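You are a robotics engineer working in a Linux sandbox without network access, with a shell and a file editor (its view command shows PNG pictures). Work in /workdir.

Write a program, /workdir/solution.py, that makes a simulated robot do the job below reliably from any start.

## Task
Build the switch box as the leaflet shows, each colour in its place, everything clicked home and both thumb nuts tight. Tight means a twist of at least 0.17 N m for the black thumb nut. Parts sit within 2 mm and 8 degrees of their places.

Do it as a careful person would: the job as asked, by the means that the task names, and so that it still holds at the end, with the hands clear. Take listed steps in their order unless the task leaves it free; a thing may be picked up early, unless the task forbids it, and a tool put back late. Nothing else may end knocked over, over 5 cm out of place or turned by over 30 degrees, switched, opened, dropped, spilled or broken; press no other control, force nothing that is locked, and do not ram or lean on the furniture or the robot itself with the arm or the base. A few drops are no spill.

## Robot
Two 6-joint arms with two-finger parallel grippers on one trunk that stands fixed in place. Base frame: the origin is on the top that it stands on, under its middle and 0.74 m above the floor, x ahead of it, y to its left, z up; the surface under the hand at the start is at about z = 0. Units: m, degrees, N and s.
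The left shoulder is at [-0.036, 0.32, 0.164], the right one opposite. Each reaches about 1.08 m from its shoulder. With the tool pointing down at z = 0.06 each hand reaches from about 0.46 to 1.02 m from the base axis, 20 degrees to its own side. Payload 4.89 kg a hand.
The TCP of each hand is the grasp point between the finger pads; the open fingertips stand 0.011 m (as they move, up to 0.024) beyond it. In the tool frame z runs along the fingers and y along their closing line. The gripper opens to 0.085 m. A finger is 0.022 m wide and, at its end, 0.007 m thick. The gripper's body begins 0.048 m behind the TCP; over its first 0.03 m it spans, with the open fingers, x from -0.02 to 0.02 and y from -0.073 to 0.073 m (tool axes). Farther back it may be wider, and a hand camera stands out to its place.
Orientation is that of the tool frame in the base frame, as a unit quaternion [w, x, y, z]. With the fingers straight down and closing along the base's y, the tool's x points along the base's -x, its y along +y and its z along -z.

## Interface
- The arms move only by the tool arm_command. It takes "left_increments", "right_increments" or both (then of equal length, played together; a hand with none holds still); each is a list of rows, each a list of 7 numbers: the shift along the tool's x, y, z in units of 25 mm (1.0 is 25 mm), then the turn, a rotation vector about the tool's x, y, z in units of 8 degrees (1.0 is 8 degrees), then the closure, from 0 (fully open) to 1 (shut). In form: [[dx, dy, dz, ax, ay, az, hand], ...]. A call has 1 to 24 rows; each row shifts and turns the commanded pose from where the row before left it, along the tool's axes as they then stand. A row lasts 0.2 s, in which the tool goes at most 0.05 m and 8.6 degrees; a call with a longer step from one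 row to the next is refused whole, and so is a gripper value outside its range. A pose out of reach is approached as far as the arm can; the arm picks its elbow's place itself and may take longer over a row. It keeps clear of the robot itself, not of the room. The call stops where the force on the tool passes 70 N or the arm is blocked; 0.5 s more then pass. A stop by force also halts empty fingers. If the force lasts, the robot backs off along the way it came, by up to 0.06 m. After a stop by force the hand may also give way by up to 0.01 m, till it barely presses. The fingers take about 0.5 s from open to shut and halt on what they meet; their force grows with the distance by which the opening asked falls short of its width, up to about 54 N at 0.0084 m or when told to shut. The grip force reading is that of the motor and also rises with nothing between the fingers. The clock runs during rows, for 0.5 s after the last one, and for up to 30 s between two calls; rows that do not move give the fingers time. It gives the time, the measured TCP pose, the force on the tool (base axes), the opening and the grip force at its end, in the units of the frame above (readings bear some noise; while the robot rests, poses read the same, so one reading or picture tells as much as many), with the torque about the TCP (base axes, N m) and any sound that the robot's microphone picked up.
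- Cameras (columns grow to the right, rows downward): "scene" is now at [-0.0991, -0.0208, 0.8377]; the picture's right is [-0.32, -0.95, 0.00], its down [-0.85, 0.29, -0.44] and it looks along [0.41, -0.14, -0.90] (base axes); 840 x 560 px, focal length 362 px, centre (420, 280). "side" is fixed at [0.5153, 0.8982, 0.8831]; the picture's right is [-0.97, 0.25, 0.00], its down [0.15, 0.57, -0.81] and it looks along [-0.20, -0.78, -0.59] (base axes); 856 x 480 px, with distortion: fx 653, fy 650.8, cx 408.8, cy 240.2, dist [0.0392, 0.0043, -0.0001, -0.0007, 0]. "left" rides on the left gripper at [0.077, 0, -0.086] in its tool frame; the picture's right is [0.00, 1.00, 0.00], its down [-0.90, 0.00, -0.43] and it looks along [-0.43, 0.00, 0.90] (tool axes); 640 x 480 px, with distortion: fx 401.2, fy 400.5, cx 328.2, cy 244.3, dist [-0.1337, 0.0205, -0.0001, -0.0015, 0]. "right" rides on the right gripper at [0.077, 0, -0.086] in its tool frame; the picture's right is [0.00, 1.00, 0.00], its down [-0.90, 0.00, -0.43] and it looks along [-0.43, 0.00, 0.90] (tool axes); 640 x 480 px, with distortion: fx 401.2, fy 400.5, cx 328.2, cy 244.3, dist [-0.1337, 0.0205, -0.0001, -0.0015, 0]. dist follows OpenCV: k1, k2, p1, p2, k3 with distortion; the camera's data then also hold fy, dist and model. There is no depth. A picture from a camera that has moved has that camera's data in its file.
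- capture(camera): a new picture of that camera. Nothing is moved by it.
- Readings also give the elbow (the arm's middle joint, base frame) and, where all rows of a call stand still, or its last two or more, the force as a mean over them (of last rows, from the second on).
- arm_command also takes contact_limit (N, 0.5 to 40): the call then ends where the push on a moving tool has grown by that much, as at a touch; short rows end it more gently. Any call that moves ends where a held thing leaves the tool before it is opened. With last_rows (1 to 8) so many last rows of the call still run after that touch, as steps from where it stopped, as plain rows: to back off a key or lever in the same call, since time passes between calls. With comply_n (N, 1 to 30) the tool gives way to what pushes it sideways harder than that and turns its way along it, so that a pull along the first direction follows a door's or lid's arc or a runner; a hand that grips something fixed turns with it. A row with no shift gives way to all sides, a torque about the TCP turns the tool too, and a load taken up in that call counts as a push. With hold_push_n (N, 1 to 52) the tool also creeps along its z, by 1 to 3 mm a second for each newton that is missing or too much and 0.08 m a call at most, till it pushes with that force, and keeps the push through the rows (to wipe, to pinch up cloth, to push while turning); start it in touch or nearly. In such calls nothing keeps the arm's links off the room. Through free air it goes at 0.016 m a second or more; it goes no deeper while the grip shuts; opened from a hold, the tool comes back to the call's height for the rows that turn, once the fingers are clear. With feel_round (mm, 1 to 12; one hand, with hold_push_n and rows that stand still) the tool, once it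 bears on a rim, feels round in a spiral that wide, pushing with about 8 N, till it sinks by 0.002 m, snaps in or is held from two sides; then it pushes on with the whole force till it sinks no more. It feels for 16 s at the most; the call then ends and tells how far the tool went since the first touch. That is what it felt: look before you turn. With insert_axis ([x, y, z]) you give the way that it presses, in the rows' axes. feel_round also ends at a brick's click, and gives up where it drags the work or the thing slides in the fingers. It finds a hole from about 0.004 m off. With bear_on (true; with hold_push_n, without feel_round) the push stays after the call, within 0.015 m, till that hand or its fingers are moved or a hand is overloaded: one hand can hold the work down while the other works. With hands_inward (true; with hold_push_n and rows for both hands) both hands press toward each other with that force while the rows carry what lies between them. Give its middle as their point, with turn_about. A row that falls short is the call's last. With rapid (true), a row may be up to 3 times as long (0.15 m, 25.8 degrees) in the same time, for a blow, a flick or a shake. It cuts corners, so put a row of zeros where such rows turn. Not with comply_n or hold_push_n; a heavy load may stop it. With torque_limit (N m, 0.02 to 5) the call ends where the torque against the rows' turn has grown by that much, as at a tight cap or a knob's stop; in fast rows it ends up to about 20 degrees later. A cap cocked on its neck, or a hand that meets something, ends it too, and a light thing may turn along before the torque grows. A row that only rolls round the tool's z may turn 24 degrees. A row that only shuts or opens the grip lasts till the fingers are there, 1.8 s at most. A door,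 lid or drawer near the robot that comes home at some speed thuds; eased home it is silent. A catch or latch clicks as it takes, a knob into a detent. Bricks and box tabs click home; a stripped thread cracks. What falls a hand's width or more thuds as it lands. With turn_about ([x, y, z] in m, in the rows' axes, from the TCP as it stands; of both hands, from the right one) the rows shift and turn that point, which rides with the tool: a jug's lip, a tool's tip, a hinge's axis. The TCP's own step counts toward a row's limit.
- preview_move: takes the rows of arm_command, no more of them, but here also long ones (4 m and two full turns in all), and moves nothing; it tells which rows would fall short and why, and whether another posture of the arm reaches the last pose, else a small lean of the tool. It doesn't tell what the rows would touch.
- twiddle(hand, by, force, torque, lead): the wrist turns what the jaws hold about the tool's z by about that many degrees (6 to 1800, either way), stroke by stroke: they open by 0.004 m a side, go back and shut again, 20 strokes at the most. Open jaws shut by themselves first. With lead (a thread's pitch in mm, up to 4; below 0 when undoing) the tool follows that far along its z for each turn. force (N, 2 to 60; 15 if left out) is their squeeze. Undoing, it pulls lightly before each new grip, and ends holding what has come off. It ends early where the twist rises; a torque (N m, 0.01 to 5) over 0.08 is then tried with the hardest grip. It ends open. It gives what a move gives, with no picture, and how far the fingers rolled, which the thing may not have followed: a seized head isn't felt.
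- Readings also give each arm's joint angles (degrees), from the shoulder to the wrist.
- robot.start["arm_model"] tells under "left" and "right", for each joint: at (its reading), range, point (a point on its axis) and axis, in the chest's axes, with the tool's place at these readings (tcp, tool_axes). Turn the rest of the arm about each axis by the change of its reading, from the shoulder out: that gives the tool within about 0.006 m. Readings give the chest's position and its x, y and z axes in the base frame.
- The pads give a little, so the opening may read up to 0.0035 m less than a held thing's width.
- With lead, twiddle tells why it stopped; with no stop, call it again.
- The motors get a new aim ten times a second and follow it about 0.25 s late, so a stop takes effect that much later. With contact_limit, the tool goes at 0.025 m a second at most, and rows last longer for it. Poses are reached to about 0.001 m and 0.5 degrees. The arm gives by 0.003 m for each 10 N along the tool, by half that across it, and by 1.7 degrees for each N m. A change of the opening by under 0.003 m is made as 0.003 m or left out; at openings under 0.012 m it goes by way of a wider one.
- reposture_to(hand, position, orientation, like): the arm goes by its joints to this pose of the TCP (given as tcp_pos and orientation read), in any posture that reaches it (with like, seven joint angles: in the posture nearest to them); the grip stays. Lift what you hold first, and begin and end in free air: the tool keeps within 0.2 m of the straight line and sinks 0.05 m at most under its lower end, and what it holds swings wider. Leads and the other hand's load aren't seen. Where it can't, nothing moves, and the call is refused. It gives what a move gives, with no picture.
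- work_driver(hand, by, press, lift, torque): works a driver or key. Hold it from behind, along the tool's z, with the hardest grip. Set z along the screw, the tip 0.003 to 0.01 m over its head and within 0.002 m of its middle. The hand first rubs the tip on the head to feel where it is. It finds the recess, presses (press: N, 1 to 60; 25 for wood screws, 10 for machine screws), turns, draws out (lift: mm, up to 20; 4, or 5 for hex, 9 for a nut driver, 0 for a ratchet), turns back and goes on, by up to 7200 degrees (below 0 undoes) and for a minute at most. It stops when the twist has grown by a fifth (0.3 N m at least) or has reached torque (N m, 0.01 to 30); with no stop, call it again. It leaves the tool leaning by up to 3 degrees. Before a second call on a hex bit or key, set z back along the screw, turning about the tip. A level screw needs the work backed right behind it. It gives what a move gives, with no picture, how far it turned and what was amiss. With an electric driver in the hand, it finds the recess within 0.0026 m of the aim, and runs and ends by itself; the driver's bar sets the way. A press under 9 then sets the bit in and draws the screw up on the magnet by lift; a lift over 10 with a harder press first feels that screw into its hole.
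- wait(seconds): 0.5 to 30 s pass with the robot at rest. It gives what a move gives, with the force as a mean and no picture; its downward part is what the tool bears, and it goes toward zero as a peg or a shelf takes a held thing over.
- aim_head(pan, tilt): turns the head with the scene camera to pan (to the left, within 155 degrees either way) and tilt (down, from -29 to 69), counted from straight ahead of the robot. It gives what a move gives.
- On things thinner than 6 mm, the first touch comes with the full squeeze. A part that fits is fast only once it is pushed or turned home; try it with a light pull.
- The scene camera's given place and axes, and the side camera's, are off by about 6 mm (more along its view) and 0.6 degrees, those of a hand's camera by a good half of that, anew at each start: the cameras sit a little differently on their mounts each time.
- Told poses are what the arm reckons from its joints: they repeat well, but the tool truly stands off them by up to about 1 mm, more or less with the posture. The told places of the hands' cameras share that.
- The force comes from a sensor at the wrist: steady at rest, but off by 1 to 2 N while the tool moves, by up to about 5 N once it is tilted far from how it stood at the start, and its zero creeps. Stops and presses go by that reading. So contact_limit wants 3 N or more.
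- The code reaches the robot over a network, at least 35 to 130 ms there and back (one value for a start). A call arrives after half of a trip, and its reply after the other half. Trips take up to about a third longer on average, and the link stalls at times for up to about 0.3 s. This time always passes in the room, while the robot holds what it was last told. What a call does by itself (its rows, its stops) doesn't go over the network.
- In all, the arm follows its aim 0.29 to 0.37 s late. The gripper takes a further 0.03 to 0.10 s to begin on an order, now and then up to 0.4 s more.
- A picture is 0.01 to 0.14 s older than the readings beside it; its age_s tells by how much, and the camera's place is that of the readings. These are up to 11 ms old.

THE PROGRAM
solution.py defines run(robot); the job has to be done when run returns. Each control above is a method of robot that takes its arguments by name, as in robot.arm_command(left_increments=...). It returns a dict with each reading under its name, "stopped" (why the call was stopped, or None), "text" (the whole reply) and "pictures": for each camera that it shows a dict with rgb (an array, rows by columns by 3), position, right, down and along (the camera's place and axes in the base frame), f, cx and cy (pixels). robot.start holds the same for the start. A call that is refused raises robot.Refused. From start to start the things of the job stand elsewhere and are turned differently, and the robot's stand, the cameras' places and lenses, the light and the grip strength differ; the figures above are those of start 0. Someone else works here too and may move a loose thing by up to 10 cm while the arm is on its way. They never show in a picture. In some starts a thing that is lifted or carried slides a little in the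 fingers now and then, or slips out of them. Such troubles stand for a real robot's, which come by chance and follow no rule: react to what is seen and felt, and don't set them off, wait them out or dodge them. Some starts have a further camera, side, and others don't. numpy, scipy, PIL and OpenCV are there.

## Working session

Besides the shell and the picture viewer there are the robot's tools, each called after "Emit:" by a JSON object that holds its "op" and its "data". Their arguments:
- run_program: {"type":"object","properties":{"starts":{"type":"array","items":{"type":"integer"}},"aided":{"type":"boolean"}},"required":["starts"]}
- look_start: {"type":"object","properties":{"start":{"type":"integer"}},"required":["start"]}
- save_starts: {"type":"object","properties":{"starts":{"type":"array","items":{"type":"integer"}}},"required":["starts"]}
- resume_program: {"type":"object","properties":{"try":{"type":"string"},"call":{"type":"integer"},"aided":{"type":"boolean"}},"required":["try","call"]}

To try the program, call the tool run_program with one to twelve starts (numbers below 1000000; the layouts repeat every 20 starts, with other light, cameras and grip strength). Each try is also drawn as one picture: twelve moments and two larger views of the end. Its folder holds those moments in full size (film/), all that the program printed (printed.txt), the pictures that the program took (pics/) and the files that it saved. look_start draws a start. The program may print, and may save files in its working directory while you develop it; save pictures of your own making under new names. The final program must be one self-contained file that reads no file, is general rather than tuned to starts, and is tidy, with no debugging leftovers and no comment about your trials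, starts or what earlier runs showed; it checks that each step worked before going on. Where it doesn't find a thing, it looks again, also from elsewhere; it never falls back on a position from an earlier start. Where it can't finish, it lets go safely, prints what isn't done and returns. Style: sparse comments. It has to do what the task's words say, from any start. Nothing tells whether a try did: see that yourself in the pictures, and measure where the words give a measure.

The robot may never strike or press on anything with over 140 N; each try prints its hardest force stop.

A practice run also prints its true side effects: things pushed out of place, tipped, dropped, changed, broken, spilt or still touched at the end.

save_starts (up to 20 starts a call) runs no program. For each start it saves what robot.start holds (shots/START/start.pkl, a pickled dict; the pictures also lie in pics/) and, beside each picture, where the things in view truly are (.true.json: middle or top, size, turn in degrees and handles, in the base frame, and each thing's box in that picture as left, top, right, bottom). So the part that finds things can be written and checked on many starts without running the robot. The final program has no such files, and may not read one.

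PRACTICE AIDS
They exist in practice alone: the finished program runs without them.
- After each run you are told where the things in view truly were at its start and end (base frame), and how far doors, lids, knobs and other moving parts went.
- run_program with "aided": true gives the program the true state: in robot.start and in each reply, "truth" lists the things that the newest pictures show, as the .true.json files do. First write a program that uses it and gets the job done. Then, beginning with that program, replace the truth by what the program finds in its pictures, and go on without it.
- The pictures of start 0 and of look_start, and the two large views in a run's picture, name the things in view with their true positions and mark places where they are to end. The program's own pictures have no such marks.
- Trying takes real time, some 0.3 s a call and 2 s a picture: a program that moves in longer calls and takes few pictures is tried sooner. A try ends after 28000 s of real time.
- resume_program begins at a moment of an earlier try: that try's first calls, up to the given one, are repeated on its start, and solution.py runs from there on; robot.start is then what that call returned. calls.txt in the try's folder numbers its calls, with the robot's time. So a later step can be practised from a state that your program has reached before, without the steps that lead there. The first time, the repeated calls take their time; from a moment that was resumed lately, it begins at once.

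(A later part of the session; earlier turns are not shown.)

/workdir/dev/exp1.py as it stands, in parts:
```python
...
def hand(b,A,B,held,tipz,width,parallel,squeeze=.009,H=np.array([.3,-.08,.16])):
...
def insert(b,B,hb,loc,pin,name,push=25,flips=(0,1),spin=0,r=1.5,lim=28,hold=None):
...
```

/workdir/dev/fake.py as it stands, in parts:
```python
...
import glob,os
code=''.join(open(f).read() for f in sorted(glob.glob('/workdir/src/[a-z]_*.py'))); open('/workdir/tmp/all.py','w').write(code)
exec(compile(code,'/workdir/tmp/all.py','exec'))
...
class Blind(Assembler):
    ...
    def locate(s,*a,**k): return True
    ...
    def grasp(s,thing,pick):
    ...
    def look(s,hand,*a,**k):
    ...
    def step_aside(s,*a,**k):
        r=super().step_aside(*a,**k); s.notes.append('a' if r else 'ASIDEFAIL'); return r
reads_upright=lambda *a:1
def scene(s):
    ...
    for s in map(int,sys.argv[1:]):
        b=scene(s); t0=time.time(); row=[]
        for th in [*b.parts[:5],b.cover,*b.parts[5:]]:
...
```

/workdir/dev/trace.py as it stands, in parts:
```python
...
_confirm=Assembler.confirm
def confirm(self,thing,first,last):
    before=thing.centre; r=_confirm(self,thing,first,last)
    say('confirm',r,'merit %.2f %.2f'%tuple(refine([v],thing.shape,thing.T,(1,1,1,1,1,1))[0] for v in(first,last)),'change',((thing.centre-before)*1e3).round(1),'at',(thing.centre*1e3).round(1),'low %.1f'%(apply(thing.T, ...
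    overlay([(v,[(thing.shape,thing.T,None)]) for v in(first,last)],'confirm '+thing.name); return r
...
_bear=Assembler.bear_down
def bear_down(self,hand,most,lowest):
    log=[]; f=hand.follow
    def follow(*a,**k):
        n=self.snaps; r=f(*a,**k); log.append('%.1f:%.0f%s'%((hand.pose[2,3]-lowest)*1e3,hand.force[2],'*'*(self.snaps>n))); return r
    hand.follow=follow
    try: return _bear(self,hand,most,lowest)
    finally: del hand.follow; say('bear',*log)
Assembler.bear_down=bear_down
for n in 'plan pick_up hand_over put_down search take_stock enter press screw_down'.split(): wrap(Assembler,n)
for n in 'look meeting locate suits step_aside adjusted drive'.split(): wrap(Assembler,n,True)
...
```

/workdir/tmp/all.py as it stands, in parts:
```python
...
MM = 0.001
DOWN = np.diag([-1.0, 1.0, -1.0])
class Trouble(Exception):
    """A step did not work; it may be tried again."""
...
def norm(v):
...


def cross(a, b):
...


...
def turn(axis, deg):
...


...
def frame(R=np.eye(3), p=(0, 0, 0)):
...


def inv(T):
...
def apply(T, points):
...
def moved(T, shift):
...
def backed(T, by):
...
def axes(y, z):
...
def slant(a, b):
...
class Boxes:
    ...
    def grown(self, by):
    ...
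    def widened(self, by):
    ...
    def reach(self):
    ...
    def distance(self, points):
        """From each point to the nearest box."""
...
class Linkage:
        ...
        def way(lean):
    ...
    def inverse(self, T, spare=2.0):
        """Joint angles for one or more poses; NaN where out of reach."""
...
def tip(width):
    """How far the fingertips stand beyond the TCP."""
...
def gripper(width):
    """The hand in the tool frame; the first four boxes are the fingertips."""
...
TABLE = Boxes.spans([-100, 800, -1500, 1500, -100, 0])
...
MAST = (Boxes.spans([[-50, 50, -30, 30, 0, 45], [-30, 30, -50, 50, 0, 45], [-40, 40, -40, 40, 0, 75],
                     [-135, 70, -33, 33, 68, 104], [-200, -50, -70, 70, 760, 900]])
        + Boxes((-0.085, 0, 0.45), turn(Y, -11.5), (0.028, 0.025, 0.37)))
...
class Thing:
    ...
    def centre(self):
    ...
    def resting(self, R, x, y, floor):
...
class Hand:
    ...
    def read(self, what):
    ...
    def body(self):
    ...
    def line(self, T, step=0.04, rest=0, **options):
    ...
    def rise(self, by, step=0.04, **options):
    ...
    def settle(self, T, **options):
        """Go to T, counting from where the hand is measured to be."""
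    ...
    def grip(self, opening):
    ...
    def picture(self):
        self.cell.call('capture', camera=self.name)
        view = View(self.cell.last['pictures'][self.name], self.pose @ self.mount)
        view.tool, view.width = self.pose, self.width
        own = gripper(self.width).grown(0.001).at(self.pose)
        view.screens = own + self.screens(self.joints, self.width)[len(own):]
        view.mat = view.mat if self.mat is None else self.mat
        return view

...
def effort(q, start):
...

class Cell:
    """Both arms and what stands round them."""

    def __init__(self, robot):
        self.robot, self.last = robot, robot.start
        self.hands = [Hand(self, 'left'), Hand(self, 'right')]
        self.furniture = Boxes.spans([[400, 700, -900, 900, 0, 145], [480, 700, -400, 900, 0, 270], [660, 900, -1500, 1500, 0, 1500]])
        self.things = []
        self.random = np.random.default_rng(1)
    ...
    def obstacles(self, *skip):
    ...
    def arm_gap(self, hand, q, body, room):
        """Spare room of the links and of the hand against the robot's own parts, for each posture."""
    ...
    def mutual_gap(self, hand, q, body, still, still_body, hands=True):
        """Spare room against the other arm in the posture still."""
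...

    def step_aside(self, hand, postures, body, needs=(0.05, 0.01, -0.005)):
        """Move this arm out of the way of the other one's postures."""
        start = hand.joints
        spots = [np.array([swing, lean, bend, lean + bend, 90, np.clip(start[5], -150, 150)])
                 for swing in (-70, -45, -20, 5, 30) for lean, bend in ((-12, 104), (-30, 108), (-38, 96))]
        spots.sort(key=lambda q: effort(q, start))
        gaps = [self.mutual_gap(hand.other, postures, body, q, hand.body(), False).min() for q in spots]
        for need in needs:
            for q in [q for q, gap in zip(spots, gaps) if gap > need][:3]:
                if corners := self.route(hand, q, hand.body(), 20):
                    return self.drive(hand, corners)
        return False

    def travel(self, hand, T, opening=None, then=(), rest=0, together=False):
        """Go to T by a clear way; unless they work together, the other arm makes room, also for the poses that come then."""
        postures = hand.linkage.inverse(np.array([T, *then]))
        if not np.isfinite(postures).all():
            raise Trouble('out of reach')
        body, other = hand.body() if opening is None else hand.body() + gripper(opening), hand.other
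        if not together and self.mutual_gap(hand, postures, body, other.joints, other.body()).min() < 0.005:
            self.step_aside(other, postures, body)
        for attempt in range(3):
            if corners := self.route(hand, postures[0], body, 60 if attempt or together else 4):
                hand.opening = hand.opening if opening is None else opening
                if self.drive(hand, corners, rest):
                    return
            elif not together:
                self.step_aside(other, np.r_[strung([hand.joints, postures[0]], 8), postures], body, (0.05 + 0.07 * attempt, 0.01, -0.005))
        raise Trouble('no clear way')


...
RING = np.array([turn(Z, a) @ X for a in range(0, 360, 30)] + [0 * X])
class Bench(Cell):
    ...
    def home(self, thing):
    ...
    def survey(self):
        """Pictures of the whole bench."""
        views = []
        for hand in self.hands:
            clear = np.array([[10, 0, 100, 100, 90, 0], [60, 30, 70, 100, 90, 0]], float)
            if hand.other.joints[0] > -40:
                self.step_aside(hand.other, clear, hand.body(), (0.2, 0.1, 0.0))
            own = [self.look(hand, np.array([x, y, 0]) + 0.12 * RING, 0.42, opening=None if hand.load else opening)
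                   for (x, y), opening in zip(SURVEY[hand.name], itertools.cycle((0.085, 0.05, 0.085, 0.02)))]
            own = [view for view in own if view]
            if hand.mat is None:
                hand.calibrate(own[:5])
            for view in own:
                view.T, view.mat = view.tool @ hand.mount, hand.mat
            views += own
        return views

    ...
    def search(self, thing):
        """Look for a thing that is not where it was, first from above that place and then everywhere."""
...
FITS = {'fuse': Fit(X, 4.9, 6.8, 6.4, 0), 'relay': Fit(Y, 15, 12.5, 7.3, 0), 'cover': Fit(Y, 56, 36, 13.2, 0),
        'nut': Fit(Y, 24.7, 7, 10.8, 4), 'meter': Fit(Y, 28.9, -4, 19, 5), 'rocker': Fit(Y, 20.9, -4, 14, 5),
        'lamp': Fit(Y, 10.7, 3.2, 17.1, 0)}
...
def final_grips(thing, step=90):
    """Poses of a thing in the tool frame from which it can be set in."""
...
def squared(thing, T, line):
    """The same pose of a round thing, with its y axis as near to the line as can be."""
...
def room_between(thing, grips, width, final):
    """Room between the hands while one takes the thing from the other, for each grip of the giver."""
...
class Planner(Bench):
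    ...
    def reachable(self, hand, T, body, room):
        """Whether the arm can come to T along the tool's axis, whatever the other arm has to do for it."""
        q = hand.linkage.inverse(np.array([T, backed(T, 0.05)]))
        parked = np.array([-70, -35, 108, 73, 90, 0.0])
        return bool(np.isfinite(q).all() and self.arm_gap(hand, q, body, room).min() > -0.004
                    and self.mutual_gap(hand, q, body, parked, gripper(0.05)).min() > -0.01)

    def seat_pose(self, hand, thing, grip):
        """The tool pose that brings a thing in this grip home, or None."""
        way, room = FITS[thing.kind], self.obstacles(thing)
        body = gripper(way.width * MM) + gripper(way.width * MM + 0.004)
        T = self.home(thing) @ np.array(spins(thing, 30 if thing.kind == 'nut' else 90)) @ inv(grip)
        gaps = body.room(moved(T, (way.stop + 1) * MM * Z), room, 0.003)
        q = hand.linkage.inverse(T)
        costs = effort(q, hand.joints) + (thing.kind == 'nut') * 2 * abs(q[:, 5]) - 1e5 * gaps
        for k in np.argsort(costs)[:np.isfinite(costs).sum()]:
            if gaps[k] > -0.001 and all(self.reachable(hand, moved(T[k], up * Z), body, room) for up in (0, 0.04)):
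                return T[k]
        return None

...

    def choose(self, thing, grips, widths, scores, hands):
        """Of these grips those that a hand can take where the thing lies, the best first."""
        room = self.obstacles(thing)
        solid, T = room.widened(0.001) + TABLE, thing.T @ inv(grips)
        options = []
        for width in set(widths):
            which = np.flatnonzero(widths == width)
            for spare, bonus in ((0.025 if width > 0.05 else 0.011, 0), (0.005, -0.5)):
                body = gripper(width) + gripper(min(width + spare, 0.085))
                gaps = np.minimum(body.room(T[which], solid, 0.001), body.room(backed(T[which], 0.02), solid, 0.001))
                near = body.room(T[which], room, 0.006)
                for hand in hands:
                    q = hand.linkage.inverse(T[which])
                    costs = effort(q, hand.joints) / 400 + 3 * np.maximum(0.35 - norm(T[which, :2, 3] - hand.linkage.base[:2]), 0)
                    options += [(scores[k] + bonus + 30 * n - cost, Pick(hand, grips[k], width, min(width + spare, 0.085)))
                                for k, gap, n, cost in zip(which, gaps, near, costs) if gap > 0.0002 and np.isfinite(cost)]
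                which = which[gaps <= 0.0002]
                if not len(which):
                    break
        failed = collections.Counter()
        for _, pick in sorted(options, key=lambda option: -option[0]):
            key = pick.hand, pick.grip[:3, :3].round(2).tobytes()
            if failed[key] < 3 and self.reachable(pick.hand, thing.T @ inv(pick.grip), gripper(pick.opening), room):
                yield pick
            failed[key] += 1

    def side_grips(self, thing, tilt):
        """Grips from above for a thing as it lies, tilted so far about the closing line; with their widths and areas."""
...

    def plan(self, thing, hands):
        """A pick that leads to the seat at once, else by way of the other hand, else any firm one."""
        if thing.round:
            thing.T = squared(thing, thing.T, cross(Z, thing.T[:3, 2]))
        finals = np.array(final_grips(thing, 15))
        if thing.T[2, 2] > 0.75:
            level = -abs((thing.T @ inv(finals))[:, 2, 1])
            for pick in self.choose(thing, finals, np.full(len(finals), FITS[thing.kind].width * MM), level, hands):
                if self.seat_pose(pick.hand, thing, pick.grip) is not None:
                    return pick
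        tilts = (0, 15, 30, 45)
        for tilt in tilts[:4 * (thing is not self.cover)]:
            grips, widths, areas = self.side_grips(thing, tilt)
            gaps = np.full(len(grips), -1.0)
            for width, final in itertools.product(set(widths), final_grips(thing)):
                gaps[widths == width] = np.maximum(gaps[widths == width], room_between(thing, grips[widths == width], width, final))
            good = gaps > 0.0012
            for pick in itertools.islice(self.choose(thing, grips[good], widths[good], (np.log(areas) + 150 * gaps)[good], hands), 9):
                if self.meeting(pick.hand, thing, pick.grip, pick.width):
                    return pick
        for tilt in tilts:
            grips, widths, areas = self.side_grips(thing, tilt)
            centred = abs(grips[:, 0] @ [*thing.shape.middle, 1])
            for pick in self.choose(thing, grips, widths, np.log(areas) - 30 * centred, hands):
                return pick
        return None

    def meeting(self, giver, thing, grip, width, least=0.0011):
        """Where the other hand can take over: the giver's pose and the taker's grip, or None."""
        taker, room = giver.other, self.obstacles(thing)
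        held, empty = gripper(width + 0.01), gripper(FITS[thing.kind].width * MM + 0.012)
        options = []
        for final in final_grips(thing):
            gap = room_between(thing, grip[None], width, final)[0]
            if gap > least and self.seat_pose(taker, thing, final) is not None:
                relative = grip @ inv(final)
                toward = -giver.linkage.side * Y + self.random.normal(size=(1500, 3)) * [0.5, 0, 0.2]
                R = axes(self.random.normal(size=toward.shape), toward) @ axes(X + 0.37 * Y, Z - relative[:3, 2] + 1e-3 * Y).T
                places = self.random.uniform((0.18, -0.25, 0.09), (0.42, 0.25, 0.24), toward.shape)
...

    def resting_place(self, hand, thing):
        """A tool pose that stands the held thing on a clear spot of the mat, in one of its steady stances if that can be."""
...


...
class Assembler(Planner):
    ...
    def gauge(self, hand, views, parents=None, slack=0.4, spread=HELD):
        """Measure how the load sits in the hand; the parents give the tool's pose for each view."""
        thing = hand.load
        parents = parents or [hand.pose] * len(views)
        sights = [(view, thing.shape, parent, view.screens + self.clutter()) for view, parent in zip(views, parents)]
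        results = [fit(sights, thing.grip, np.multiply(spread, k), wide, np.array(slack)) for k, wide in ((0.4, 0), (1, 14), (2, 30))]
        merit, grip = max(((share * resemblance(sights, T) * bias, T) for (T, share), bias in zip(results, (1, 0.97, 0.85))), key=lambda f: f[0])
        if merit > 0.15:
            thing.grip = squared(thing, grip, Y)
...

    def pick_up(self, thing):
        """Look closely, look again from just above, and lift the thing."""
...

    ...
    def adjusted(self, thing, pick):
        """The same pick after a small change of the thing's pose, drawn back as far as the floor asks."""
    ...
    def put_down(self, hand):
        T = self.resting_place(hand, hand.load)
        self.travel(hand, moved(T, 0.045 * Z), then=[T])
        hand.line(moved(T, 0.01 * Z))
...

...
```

```bash
cd /workdir; pkill -f fake.py; export OMP_NUM_THREADS=1 OPENBLAS_NUM_THREADS=1; cat > dev/sub.py <<'E'
def sub(path, old, new, n=1):
    path='/workdir/src/'+path+'.py' if '/' not in path else path
    s=open(path).read(); assert s.count(old)>=1, (path, old); open(path,'w').write(s.replace(old,new,n))
def between(path, a, b, new):
    path='/workdir/src/'+path+'.py' if '/' not in path else path
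    s=open(path).read(); i=s.index(a); j=s.index(b,i) if b else len(s); open(path,'w').write(s[:i]+new+s[j:])
E
python3 - <<'E'
import sys; sys.path.insert(0,'dev')
from sub import *
sub('f_hand','''class Cell:''','''PARKED = np.array([[swing, lean, bend, lean + bend, 90, 0] for swing in (-70, -105, -45, -20, 5, 30)
                   for lean, bend in ((-30, 108), (-12, 104), (-38, 96))], float)


class Cell:''')
sub('f_hand','''        start = hand.joints
        spots = [np.array([swing, lean, bend, lean + bend, 90, np.clip(start[5], -150, 150)])
                 for swing in (-70, -45, -20, 5, 30) for lean, bend in ((-12, 104), (-30, 108), (-38, 96))]
        spots.sort(key=lambda q: effort(q, start))
''','''        start = hand.joints
        spots = sorted(PARKED + [0, 0, 0, 0, 0, np.clip(start[5], -150, 150)], key=lambda q: effort(q, start))
''')
sub('f_hand','needs=(0.05, 0.01, -0.005)','needs=(0.05, 0.01, -0.012)')
sub('f_hand','0.07 * attempt, 0.01, -0.005)','0.07 * attempt, 0.01, -0.012)')
sub('h_grasp','''        parked = np.array([-70, -35, 108, 73, 90, 0.0])
''','')
sub('h_grasp','''self.mutual_gap(hand, q, body, parked, gripper(0.05)).min() > -0.01)''','''any(self.mutual_gap(hand, q, body, still, gripper(0.05)).min() > -0.005 for still in PARKED[::3]))''')
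sub('h_grasp','''        gaps = body.room(moved(T''','''        gaps = (gripper(way.width * MM + 0.004)[:6] + body.grown(-0.003)).room(moved(T''')
E
cat > dev/why.py <<'E'
import sys; sys.path.insert(0,'dev')
from fake import *
import signal
def why(s,name):
    b=scene(s); order=[*b.parts[:5],b.cover,*b.parts[5:]]; th=[t for t in order if t.name==name][0]
    for t in order[:order.index(th)]: t.placed=True; t.T=b.home(t)
    t0=time.time(); p=b.plan(th,b.hands); print(s,name,th.centre.round(3),th.T[2,:3].round(2),'plan',p and (p.hand.name,round(slant((th.T@inv(p.grip))[:3,2],-Z)),p.opening-p.width),'%.1f s'%(time.time()-t0))
    room=b.obstacles(th); sets=[('final',np.array(final_grips(th,15)),None)] if th.T[2,2]>.75 else []
    sets+=[(t,*b.side_grips(th,t)[:2]) for t in (0,15,30,45)]
    for tag,grips,w in sets:
        if not len(grips): continue
        w=np.full(len(grips),FITS[th.kind].width*MM) if w is None else w; T=th.T@inv(grips)
        gap=np.array([(gripper(x)+gripper(x+.005)).room(t,room.widened(.001)+TABLE,.002)[0] for t,x in zip(T,w)]); ok=gap>.0002; row=[]
        for h in b.hands:
            q=h.linkage.inverse(T); f=ok&np.isfinite(q).all(1)
            ag=b.arm_gap(h,q[f],gripper(w[0]),room) if f.any() else np.zeros(0)
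            row.append('%s ik %d arm %s'%(h.name,f.sum(),(ag.max()*1e3).round() if f.any() else '-')+(' seat %s'%[b.seat_pose(h,th,g) is not None for g in grips[:2]] if tag=='final' else ''))
        print('    ',tag,len(grips),'clear',ok.sum(),'best %.1f'%(gap.max()*1e3),*row)
for a in sys.argv[1:]:
    s,n=a.split(':'); why(int(s),n.replace('_',' '))
E
timeout 250 python3 dev/why.py 5:cover 3:cover 9:cover 16:cover 8:green_lamp 11:brown_fuse 12:yellow_rocker 13:red_fuse 14:yellow_fuse 16:green_rocker 16:blue_rocker 17:red_lamp 13:relay 14:blue_fuse 2>&1 | cut -c1-170
```

```text
5 cover [0.25 0.42 0.03] [-0.  0.  1.] plan ('right', 0, np.float64(0.025)) 0.0 s
     final 2 clear 2 best 2.0 left ik 0 arm - seat [True, True] right ik 2 arm 20.0 seat [True, True]
     0 672 clear 396 best 2.0 left ik 60 arm 22.0 right ik 376 arm 22.0
     15 1360 clear 794 best 2.0 left ik 216 arm 22.0 right ik 694 arm 22.0
     30 1262 clear 714 best 2.0 left ik 308 arm 22.0 right ik 496 arm 22.0
     45 1092 clear 464 best 2.0 left ik 266 arm 22.0 right ik 302 arm 22.0
3 cover [0.25 0.44 0.03] [0.   0.01 1.  ] plan ('right', 0, np.float64(0.025)) 0.1 s
     final 2 clear 2 best 2.0 left ik 0 arm - seat [True, True] right ik 2 arm 15.0 seat [True, True]
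     0 672 clear 356 best 2.0 left ik 8 arm 22.0 right ik 318 arm 22.0
     15 1360 clear 708 best 2.0 left ik 94 arm 22.0 right ik 534 arm 22.0
     30 1262 clear 640 best 2.0 left ik 212 arm 22.0 right ik 356 arm 22.0
     45 1090 clear 387 best 2.0 left ik 208 arm 22.0 right ik 222 arm 22.0
9 cover [0.28 0.43 0.03] [-0. -0.  1.] plan ('right', 0, np.float64(0.025)) 0.0 s
     final 2 clear 2 best 2.0 left ik 0 arm - seat [True, True] right ik 2 arm 22.0 seat [True, True]
     0 672 clear 432 best 2.0 left ik 68 arm 22.0 right ik 366 arm 22.0
     15 1360 clear 784 best 2.0 left ik 216 arm 22.0 right ik 604 arm 22.0
     30 1264 clear 710 best 2.0 left ik 360 arm 22.0 right ik 414 arm 22.0
     45 1092 clear 447 best 2.0 left ik 298 arm 22.0 right ik 259 arm 22.0
16 cover [0.27 0.39 0.03] [-0. -0.  1.] plan ('right', 0, np.float64(0.025)) 0.0 s
     final 2 clear 2 best 2.0 left ik 0 arm - seat [True, True] right ik 1 arm 22.0 seat [True, True]
     0 672 clear 542 best 2.0 left ik 68 arm 22.0 right ik 252 arm 22.0
     15 1360 clear 1018 best 2.0 left ik 248 arm 22.0 right ik 480 arm 22.0
     30 1264 clear 913 best 2.0 left ik 345 arm 22.0 right ik 341 arm 22.0
     45 1092 clear 659 best 2.0 left ik 289 arm 22.0 right ik 197 arm 22.0
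8 green lamp [ 0.09 -0.05  0.01] [-0.99  0.    0.1 ] plan ('left', 45, np.float64(0.011000000000000001)) 0.6 s
     0 130 clear 130 best 2.0 left ik 130 arm -35.0 right ik 130 arm -35.0
     15 162 clear 162 best 2.0 left ik 162 arm -22.0 right ik 162 arm -19.0
     30 124 clear 124 best 2.0 left ik 124 arm -11.0 right ik 106 arm -11.0
     45 114 clear 105 best 2.0 left ik 105 arm 2.0 right ik 45 arm 2.0
11 brown fuse [ 0.22 -0.41  0.  ] [ 1.   -0.    0.05] plan ('left', 30, np.float64(0.011)) 0.1 s
     0 92 clear 92 best 2.0 left ik 46 arm 7.0 right ik 0 arm -
     15 40 clear 40 best 1.3 left ik 20 arm 9.0 right ik 0 arm -
     30 34 clear 34 best 1.2 left ik 12 arm 10.0 right ik 0 arm -
     45 28 clear 28 best 1.1 left ik 7 arm 4.0 right ik 7 arm -12.0
12 yellow rocker [ 0.52 -0.26  0.01] [ 1.  -0.   0.1] plan None 1.1 s
     0 400 clear 0 best -15.9 left ik 0 arm - right ik 0 arm -
     15 652 clear 0 best -10.8 left ik 0 arm - right ik 0 arm -
     30 480 clear 0 best -6.4 left ik 0 arm - right ik 0 arm -
     45 402 clear 0 best -2.0 left ik 0 arm - right ik 0 arm -
13 red fuse [ 0.06 -0.07  0.  ] [ 1.   -0.    0.05] plan ('left', 30, np.float64(0.011)) 0.1 s
     0 92 clear 92 best 2.0 left ik 92 arm -10.0 right ik 92 arm -4.0
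     15 40 clear 40 best 1.4 left ik 40 arm 1.0 right ik 40 arm 1.0
     30 34 clear 34 best 1.3 left ik 34 arm 1.0 right ik 10 arm -43.0
     45 28 clear 28 best 1.2 left ik 21 arm 4.0 right ik 14 arm -61.0
14 yellow fuse [ 0.4  -0.09  0.  ] [ 1.   -0.    0.05] plan None 0.1 s
     0 92 clear 0 best 0.2 left ik 0 arm - right ik 0 arm -
     15 40 clear 0 best -1.5 left ik 0 arm - right ik 0 arm -
     30 34 clear 0 best -3.5 left ik 0 arm - right ik 0 arm -
     45 28 clear 0 best -3.3 left ik 0 arm - right ik 0 arm -
16 green rocker [0.1  0.   0.01] [ 0.99 -0.    0.1 ] plan None 0.8 s
     0 398 clear 398 best 2.0 left ik 398 arm -33.0 right ik 398 arm -33.0
     15 652 clear 652 best 2.0 left ik 652 arm -20.0 right ik 652 arm -20.0
     30 476 clear 476 best 2.0 left ik 412 arm -9.0 right ik 432 arm -7.0
     45 402 clear 402 best 2.0 left ik 204 arm -4.0 right ik 198 arm -0.0
16 blue rocker [0.24 0.18 0.01] [ 0.99 -0.01  0.11] plan None 1.3 s
     0 396 clear 0 best -6.2 left ik 0 arm - right ik 0 arm -
     15 652 clear 0 best -8.0 left ik 0 arm - right ik 0 arm -
     30 474 clear 0 best -13.5 left ik 0 arm - right ik 0 arm -
     45 400 clear 0 best -19.5 left ik 0 arm - right ik 0 arm -
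17 red lamp [ 0.12 -0.32  0.01] [-0.99 -0.    0.1 ] plan ('left', 30, np.float64(0.011000000000000001)) 0.4 s
     0 130 clear 130 best 2.0 left ik 130 arm 11.0 right ik 0 arm -
     15 164 clear 164 best 2.0 left ik 164 arm 21.0 right ik 0 arm -
     30 124 clear 124 best 2.0 left ik 124 arm 22.0 right ik 0 arm -
     45 114 clear 105 best 2.0 left ik 105 arm 22.0 right ik 18 arm -36.0
13 relay [ 0.16 -0.06  0.01] [-0.01  1.    0.01] plan ('left', 0, np.float64(0.011)) 0.1 s
     0 492 clear 492 best 2.0 left ik 492 arm 20.0 right ik 492 arm 20.0
     15 890 clear 890 best 2.0 left ik 890 arm 22.0 right ik 890 arm 22.0
     30 770 clear 770 best 2.0 left ik 770 arm 22.0 right ik 384 arm 22.0
     45 672 clear 672 best 2.0 left ik 672 arm 22.0 right ik 336 arm 22.0
14 blue fuse [ 0.15 -0.29  0.  ] [ 1.   -0.    0.05] plan ('left', 15, np.float64(0.011)) 0.1 s
     0 92 clear 92 best 2.0 left ik 46 arm 22.0 right ik 0 arm -
     15 40 clear 40 best 1.4 left ik 20 arm 22.0 right ik 0 arm -
     30 34 clear 34 best 1.3 left ik 17 arm 22.0 right ik 16 arm 22.0
     45 30 clear 30 best 1.1 left ik 8 arm -21.0 right ik 14 arm 22.0
```

```bash
cd /workdir; export OMP_NUM_THREADS=1 OPENBLAS_NUM_THREADS=1; python3 - <<'E'
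import sys; sys.path.insert(0,'dev')
from sub import *
between('h_grasp','    def plan(self','    def meeting','''    def plan(self, thing, steepest=30):
        """A pick that leads to the seat at once or by way of the other hand."""
        if thing.round:
            thing.T = squared(thing, thing.T, cross(Z, thing.T[:3, 2]))
        if thing.T[2, 2] > 0.75:
            finals = np.array(final_grips(thing, 15))
            level = -abs((thing.T @ inv(finals))[:, 2, 1])
            for pick in self.choose(thing, finals, np.full(len(finals), FITS[thing.kind].width * MM), level):
                if self.seat_pose(pick.hand, thing, pick.grip) is not None:
                    return pick
        for tilt in range(0, steepest + 1, 15) if thing is not self.cover else ():
            grips, widths, areas = self.side_grips(thing, tilt)
            gaps = np.full(len(grips), -1.0)
            for width, final in itertools.product(set(widths), final_grips(thing)):
                gaps[widths == width] = np.maximum(gaps[widths == width], room_between(thing, grips[widths == width], width, final))
            good = gaps > 0.0012
            for pick in itertools.islice(self.choose(thing, grips[good], widths[good], (np.log(areas) + 150 * gaps)[good]), 9):
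                if self.meeting(pick.hand, thing, pick.grip, pick.width):
                    return pick
        return None

    def any_pick(self, thing):
        """The best pick there is: failing a planned one, a firm one for moving the thing elsewhere."""
        if pick := self.plan(thing):
            return pick
        for tilt in (0, 15, 30, 45):
            grips, widths, areas = self.side_grips(thing, tilt)
            for pick in self.choose(thing, grips, widths, np.log(areas) - 30 * abs(grips[:, 0] @ [*thing.shape.middle, 1])):
                return pick
        return None

''')
sub('h_grasp','def choose(self, thing, grips, widths, scores, hands)','def choose(self, thing, grips, widths, scores)')
sub('h_grasp','for hand in hands:','for hand in self.hands:')
between('h_grasp','    def resting_place',None,'''    def handy_at(self, thing, T):
        """Whether a thing could be picked straight from above if it lay at T."""
        before, thing.T = thing.T, T
        pick, thing.T = self.plan(thing, 0), before
        return pick is not None

    def resting_places(self, hand, thing):
        """Tool poses that stand the held thing on a clear spot of the mat, in one of its steady stances if that can be."""
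        room, body = self.obstacles(), gripper(min(hand.width + 0.012, 0.085))
        spots = self.mat.points[ndimage.binary_erosion(self.mat.clear > 0.4, np.ones((9, 9)))]
        spots = spots[self.random.integers(len(spots), size=500)]
        spots = spots[np.argsort(norm(spots - (0.32, 0, 0)) - 4 * np.minimum(room.distance(spots) - thing.shape.radius, 0.05))[:20]]
        ups = [stance[2] for stance, _, _ in thing.stances] or [Z]
        ups += [turn(Z, a) @ up for up in ups * thing.round for a in (90, 180, 270)]
        for up in [up for up in ups if slant(up, -thing.grip[2, :3]) < 55] + [thing.T[2, :3]]:
            for x, y, _ in spots:
                stance = axes(X + 0.37 * Y + 0.2 * Z, up).T
                T = np.array([thing.resting(turn(Z, yaw) @ stance, x, y, 0) for yaw in range(0, 360, 30)]) @ inv(thing.grip)
                sunk = max(-body.room(T[0], TABLE)[0], 0)
                T = moved(T, sunk * Z)
                costs = effort(hand.linkage.inverse(T), hand.joints) + np.where(hand.body().room(T, room) > 0.008, 0, np.nan)
                if sunk < 0.004:
                    yield from itertools.islice((T[k] for k in np.argsort(costs)[:np.isfinite(costs).sum()] if self.reachable(hand, T[k], body, room)), 1)

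    def drags(self, thing):
        """Ways to draw a thing into the open under a shut fingertip: the hand, its pose on the thing and the shift."""
        room, boxes = self.obstacles(thing), thing.shape.boxes
        shifts = (RING[:-1] * np.array([0.025, 0.05, 0.075])[:, None, None]).reshape(-1, 3)
        level = boxes.grown(-0.0015).room(moved(thing.T, shifts * np.linspace(0.15, 1, 8)[:, None, None]), room + MAST).reshape(8, -1).min(0)
        ends = thing.centre + shifts
        space = np.minimum((room[room.c[:, 2] + room.reach()[:, 2] > thing.centre[2]] + MAST).distance(ends), 0.06)
        costs = 0.3 * norm(shifts) - space + np.maximum(0.16 - norm(ends[:, :2]), 0)
        shifts = [shifts[k] for k in np.argsort(costs) if level[k] > 0]
        shifts = sorted(shifts[:6], key=lambda shift: not self.handy_at(thing, moved(thing.T, shift))) + shifts[6:]
        spot = np.r_[thing.centre[:2], apply(thing.T, thing.shape.points)[:, 2].max()]
        for shift, tilt in itertools.product(shifts, (0, 20, -20, 40, -40)):
            R = np.array([turn(Z, yaw) @ DOWN @ turn(Y, tilt) for yaw in range(0, 360, 20)])
            T = frame(R, spot - R @ (-0.01 * np.sign(tilt), 0, tip(0)))
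            gaps = gripper(0).room(moved(T[:, None], np.linspace(0, 1, 5)[:, None] * shift - 0.001 * Z), room, 0.01).reshape(len(T), -1).min(1)
            for k, hand in itertools.product(np.argsort(-gaps)[:(gaps > 0.002).sum()], self.hands):
                if all(self.reachable(hand, pose, gripper(0), room) for pose in (T[k], moved(T[k], shift))):
                    yield hand, T[k], shift
''')
between('i_job','    def pick_up','    def confirm','''    def sight(self, hand, thing, then=()):
        """Find a thing again in a close picture, which is returned; else search for it."""
        view = self.look(hand, thing.centre + thing.shape.radius * RING, 0.2 + 0.8 * thing.shape.radius, opening=0.085, then=then)
        if not (view and (self.locate(thing, [view], 0.03) or self.locate(thing, [view], 0.13))):
            return self.search(thing)
        if thing.kind == 'meter' and reads_upright([view], thing.T) < 0:
            thing.T = thing.T @ frame(turn(Z, 180))
        return view

    def pick_up(self, thing):
        """Look closely, look again from just above, and lift the thing."""
        if thing.T is None:
            self.search(thing)
        view = None
        for _ in range(12):
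            pick = self.any_pick(thing)
            way = (pick.hand, thing.T @ inv(pick.grip)) if pick else next(self.drags(thing), None)
            if way is None:
                raise Trouble('no way to grip it')
            hand, T = way[:2]
            if view is None or view.hand is not hand:
                view = self.sight(hand, thing, [backed(T, 0.045), T])
                continue
            if pick is None:
                self.drag(thing, *way)
            else:
                self.travel(hand, backed(T, 0.045), pick.opening, [T], 1)
                if self.confirm(thing, view, hand.picture()) and (pick := self.adjusted(thing, pick)):
                    return self.grasp(thing, pick)
            view = None
        raise Trouble('it could not be sighted')

    def drag(self, thing, hand, T, shift):
        self.travel(hand, backed(T, 0.045), 0.0, [T, moved(T, shift)], 1)
        hand.settle(moved(T, 0.008 * Z), step=0.005, contact_limit=5)
        hand.line(moved(T, -0.004 * Z), 0.001, contact_limit=3)
        hand.rise(-0.0015)
        hand.line(moved(hand.aim, shift), 0.004)
        hand.rise(0.005)
        hand.line(backed(hand.aim, 0.04))
        thing.T = moved(thing.T, shift)

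''')
sub('f_hand','view.tool, view.width = self.pose, self.width','view.hand, view.tool, view.width = self, self.pose, self.width')
sub('i_job','''        T = self.resting_place(hand, hand.load)
''','''        thing = hand.load
        places = list(itertools.islice(self.resting_places(hand, thing), 8))
        if not places:
            raise Trouble('no room to put it down')
        T = next((T for T in places if self.handy_at(thing, T @ thing.grip)), places[0])
''')
sub('/workdir/dev/fake.py','    def bear_down','''    def drag(s,*a): s.notes.append('DRAG%.0f'%(norm(a[-1])*1e3)); super().drag(*a)
    def bear_down''')
sub('/workdir/dev/fake.py',"        b=scene(s); t0","        import faulthandler; faulthandler.dump_traceback_later(120,exit=True)\n        b=scene(s); t0")
sub('/workdir/dev/fake.py',"s.notes.append('a' if r else 'ASIDEFAIL')","s.notes+=[] if r else ['ASIDEFAIL']")
sub('/workdir/dev/trace.py',"'plan pick_up hand_over put_down search take_stock enter press screw_down'","'any_pick drag pick_up hand_over put_down search take_stock enter press screw_down'")
E
(python3 dev/fake.py 0 1 2 3 4 5 6 7 8 9 > tmp/o1 2>&1 &  python3 dev/fake.py 10 11 12 13 14 15 16 17 19 18 > tmp/o2 2>&1; wait); cat tmp/o1 tmp/o2 | cut -c1-420 | tail -50
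```

```text
Still running in the background as job /tmp/bash_jobs.1000/4cb691ed5e3a (pid 4293).
```

```bash
cd /workdir; cat /tmp/bash_jobs.1000/4cb691ed5e3a/rc; cut -c1-420 tmp/o1; echo ------; cut -c1-420 tmp/o2; wc -l src/*.py dev/*.py
```

```text
0 clock 769 shots 162 cpu 67 | l0.H r30.h.PUT.r0.H.noviewS l0.H r0.H r0.H r0 r0 l0 r15.h.PUT.r0 r0.H r0.H l15.H l0.H r0.H r0.H r0.H r15.H
1 clock 805 shots 167 cpu 33 | l0.H r0n.H l15.h.PUT.l0.H r30.h.PUT.r0.H l1.H r0 l0 l0 l1 l0.H l0.H l0.H r0.H l15.h.PUT.l0.H l0.H r30.H l0.H
2 clock 712 shots 161 cpu 35 | r0.H l0.H l0.H r0.H l1.H l0 l0 r0 r1 l0.H r0.H l15.h.PUT.l0.H r0.H l0.H r0.H l0.H r0.H
3 clock 740 shots 154 cpu 62 | r0.H l0.H l0.H l0.H l0.H r0.h.PUT.ASIDEFAIL.ASIDEFAIL.noview.ASIDEFAIL.ASIDEFAIL.ASIDEFAIL.ASIDEFAIL.TROUBLE cover no clear way[0.2  0.29 0.03] ASIDEFAIL.ASIDEFAIL.ASIDEFAIL.ASIDEFAIL.r0 r0 r0 r0.H r0.H l0.H r0.H r15.H l0.H.noviewS l0.H r0.H
4 clock 659 shots 158 cpu 31 | l0.H r0.H r0.H r0n.H r1.H r0 l0 r0 l1 l0.H r0.H r0.H l0.H r0.H l0.H r0.H ASIDEFAIL.ASIDEFAIL.ASIDEFAIL.ASIDEFAIL.l0.H
5 clock 704 shots 160 cpu 46 | r0.H r0.H l15.h.PUT.l0.H l0.H r1.H r0 l0 r0 r25.noviewS r0.H r0.H l15.H r0.H l0.H r0.H DRAG75.l0.H r0.H
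6 clock 702 shots 159 cpu 36 | l0.H r0.H l0.H r0.H r0.H r0 r0 l0 r1 l0.H l0.H r0.H r0.H r0.H r0.H l0.H ASIDEFAIL.ASIDEFAIL.ASIDEFAIL.ASIDEFAIL.ASIDEFAIL.ASIDEFAIL.ASIDEFAIL.ASIDEFAIL.ASIDEFAIL.ASIDEFAIL.ASIDEFAIL.ASIDEFAIL.noview.ASIDEFAIL.l15.H
7 clock 716 shots 165 cpu 39 | r30.h.PUT.r0.H l0.h.PUT.l0.H r0.H r0.H l0.H r0 r0.noviewS r0 l0 l0.H r0.H r0.H r0.h.PUT.r0.H l0.H r0.H l0.H r0.H
8 clock 733 shots 166 cpu 43 | l0.H r0.H r0.H r0.H r0.H r0 r27 r0 r0 r0n.h.PUT.r0.H ASIDEFAIL.ASIDEFAIL.ASIDEFAIL.ASIDEFAIL.ASIDEFAIL.ASIDEFAIL.ASIDEFAIL.ASIDEFAIL.ASIDEFAIL.ASIDEFAIL.ASIDEFAIL.ASIDEFAIL.noview.ASIDEFAIL.ASIDEFAIL.l0.H l15.H r0.H l0.H DRAG75.l0.H r0.h.PUT.r0.H l0.H
9 clock 704 shots 156 cpu 42 | l0.H r0.H l0.H r1 r1.H r0 r0 r0 r0 r0.H l0.H r15.H l0.H r0.H r0.H DRAG50.l0.H r0.H
------
10 clock 685 shots 152 cpu 97 | l0.H r0.H.noviewS l0.H r0.H ASIDEFAIL.ASIDEFAIL.ASIDEFAIL.ASIDEFAIL.ASIDEFAIL.ASIDEFAIL.ASIDEFAIL.ASIDEFAIL.ASIDEFAIL.ASIDEFAIL.ASIDEFAIL.ASIDEFAIL.noview.ASIDEFAIL.ASIDEFAIL.ASIDEFAIL.ASIDEFAIL.ASIDEFAIL.TROUBLE relay no clear way[ 0.21 -0.42  0.01] r0 r0 l15.h.PUT.l0 l1 r0.H r0.H l0.H r0.H l0.H r0.H l0.H DRAG50.l0.H
11 clock 662 shots 152 cpu 40 | r0.H l15.h.PUT.l0.H r0.H ASIDEFAIL.ASIDEFAIL.ASIDEFAIL.ASIDEFAIL.ASIDEFAIL.TROUBLE brown fuse no clear way[ 0.22 -0.41  0.  ] l0.H r0 r0 l0 l0 r0.H l0.H r0.H r0.H l0.H r0.H r0.H l30.H
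12 clock 721 shots 153 cpu 89 | l0.H l0.H.noviewS r0.H r15.h.PUT.r0.H r1.H r0 r0 l0 r0 l0.H.noviewS r0.H DRAG75.l0.H.noviewS r0.H l0.H.noviewS r0.H r0.H DRAG50.l0.H.noviewS
13 clock 780 shots 161 cpu 65 | l0.H.noviewS l30.h.PUT.l0.H.noviewS r15.h.PUT.r0.H l0.h.PUT.l0.H.noviewS l0.H.noviewS r0.noviewS l0 r0 l0 r0.H r0.H r0.H r0.H l15.H r15.h.PUT.r0.H ASIDEFAIL.ASIDEFAIL.ASIDEFAIL.ASIDEFAIL.ASIDEFAIL.ASIDEFAIL.ASIDEFAIL.ASIDEFAIL.ASIDEFAIL.ASIDEFAIL.ASIDEFAIL.ASIDEFAIL.noview.l15.H l0.H
14 clock 764 shots 162 cpu 44 | l15.h.PUT.l0.H.noviewS r0.H DRAG25.l0n.H r0.H DRAG25.l0.H r0 l0 r0 r0 r0.H l0.H r0n.H l0.H r0.H DRAG50.l0.H r0.H l0.H
15 clock 737 shots 165 cpu 57 | l0.h.PUT.l0.H r0.H r0.H l0.H ASIDEFAIL.ASIDEFAIL.ASIDEFAIL.ASIDEFAIL.ASIDEFAIL.ASIDEFAIL.ASIDEFAIL.ASIDEFAIL.ASIDEFAIL.ASIDEFAIL.ASIDEFAIL.ASIDEFAIL.noview.ASIDEFAIL.ASIDEFAIL.ASIDEFAIL.ASIDEFAIL.l1.ASIDEFAIL.H r0 l0 r15.H l0 r0.H l15.H r0.H r0.H l0.H r0.H l15n.H r0.H
16 clock 762 shots 166 cpu 49 | r0.H r0.H l0.H l15.h.PUT.l0.H r1.H r0 l0 l0 l0 l0.H DRAG75.l0.H r0.H DRAG25.r0.H l0.H l0.H r0.H l0n.h.PUT.l0.H
17 clock 737 shots 158 cpu 90 | r0.H l0.H r0.H r0.H l0.H r0 r0.noviewS ASIDEFAIL.ASIDEFAIL.ASIDEFAIL.ASIDEFAIL.ASIDEFAIL.ASIDEFAIL.ASIDEFAIL.ASIDEFAIL.ASIDEFAIL.ASIDEFAIL.ASIDEFAIL.ASIDEFAIL.noview.ASIDEFAIL.ASIDEFAIL.ASIDEFAIL.ASIDEFAIL.l15.h.PUT.l0 r0 l0.H r25 r0.H l0.H ASIDEFAIL.ASIDEFAIL.ASIDEFAIL.ASIDEFAIL.ASIDEFAIL.ASIDEFAIL.ASIDEFAIL.ASIDEFAIL.ASIDEFAIL.ASIDEFAIL.ASIDEFAIL.ASIDEFAIL.noview.ASIDEFAIL.ASIDEFAIL.
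19 clock 704 shots 162 cpu 62 | r0.H l0.H r0.H l0.H.noviewS r0.H r0 r0 r0 l15.h.PUT.l0 l0.H r0.H l0n.h.PUT.l0.H l0.H l0.H r0.H l30.H r0.H
   180 src/a_core.py
   109 src/b_kin.py
   100 src/c_shapes.py
   162 src/d_view.py
   242 src/e_find.py
   274 src/f_hand.py
   206 src/g_bench.py
   225 src/h_grasp.py
   287 src/i_job.py
    43 dev/ba.py
    42 dev/base0.py
    61 dev/base1.py
    36 dev/cam.py
    32 dev/close0.py
    97 dev/data.py
    81 dev/exp1.py
    68 dev/fake.py
    16 dev/lay.py
    16 dev/meas.py
    20 dev/mont.py
     6 dev/sub.py
    28 dev/survey0.py
    18 dev/t_big.py
    34 dev/t_cal.py
    11 dev/t_chart.py
    37 dev/t_col.py
    11 dev/t_col2.py
    31 dev/t_find.py
    16 dev/t_fing.py
    15 dev/t_grip.py
    11 dev/t_kin.py
    13 dev/t_large.py
    25 dev/t_noise.py
     9 dev/t_noise2.py
    12 dev/t_nut.py
    20 dev/t_parts.py
    14 dev/t_pole.py
    12 dev/t_room.py
    12 dev/t_see.py
    12 dev/t_tray.py
    35 dev/t_tune.py
   112 dev/trace.py
    20 dev/why.py
  2811 totalcat: /tmp/bash_jobs.1000/4cb691ed5e3a/rc: No such file or directory
```

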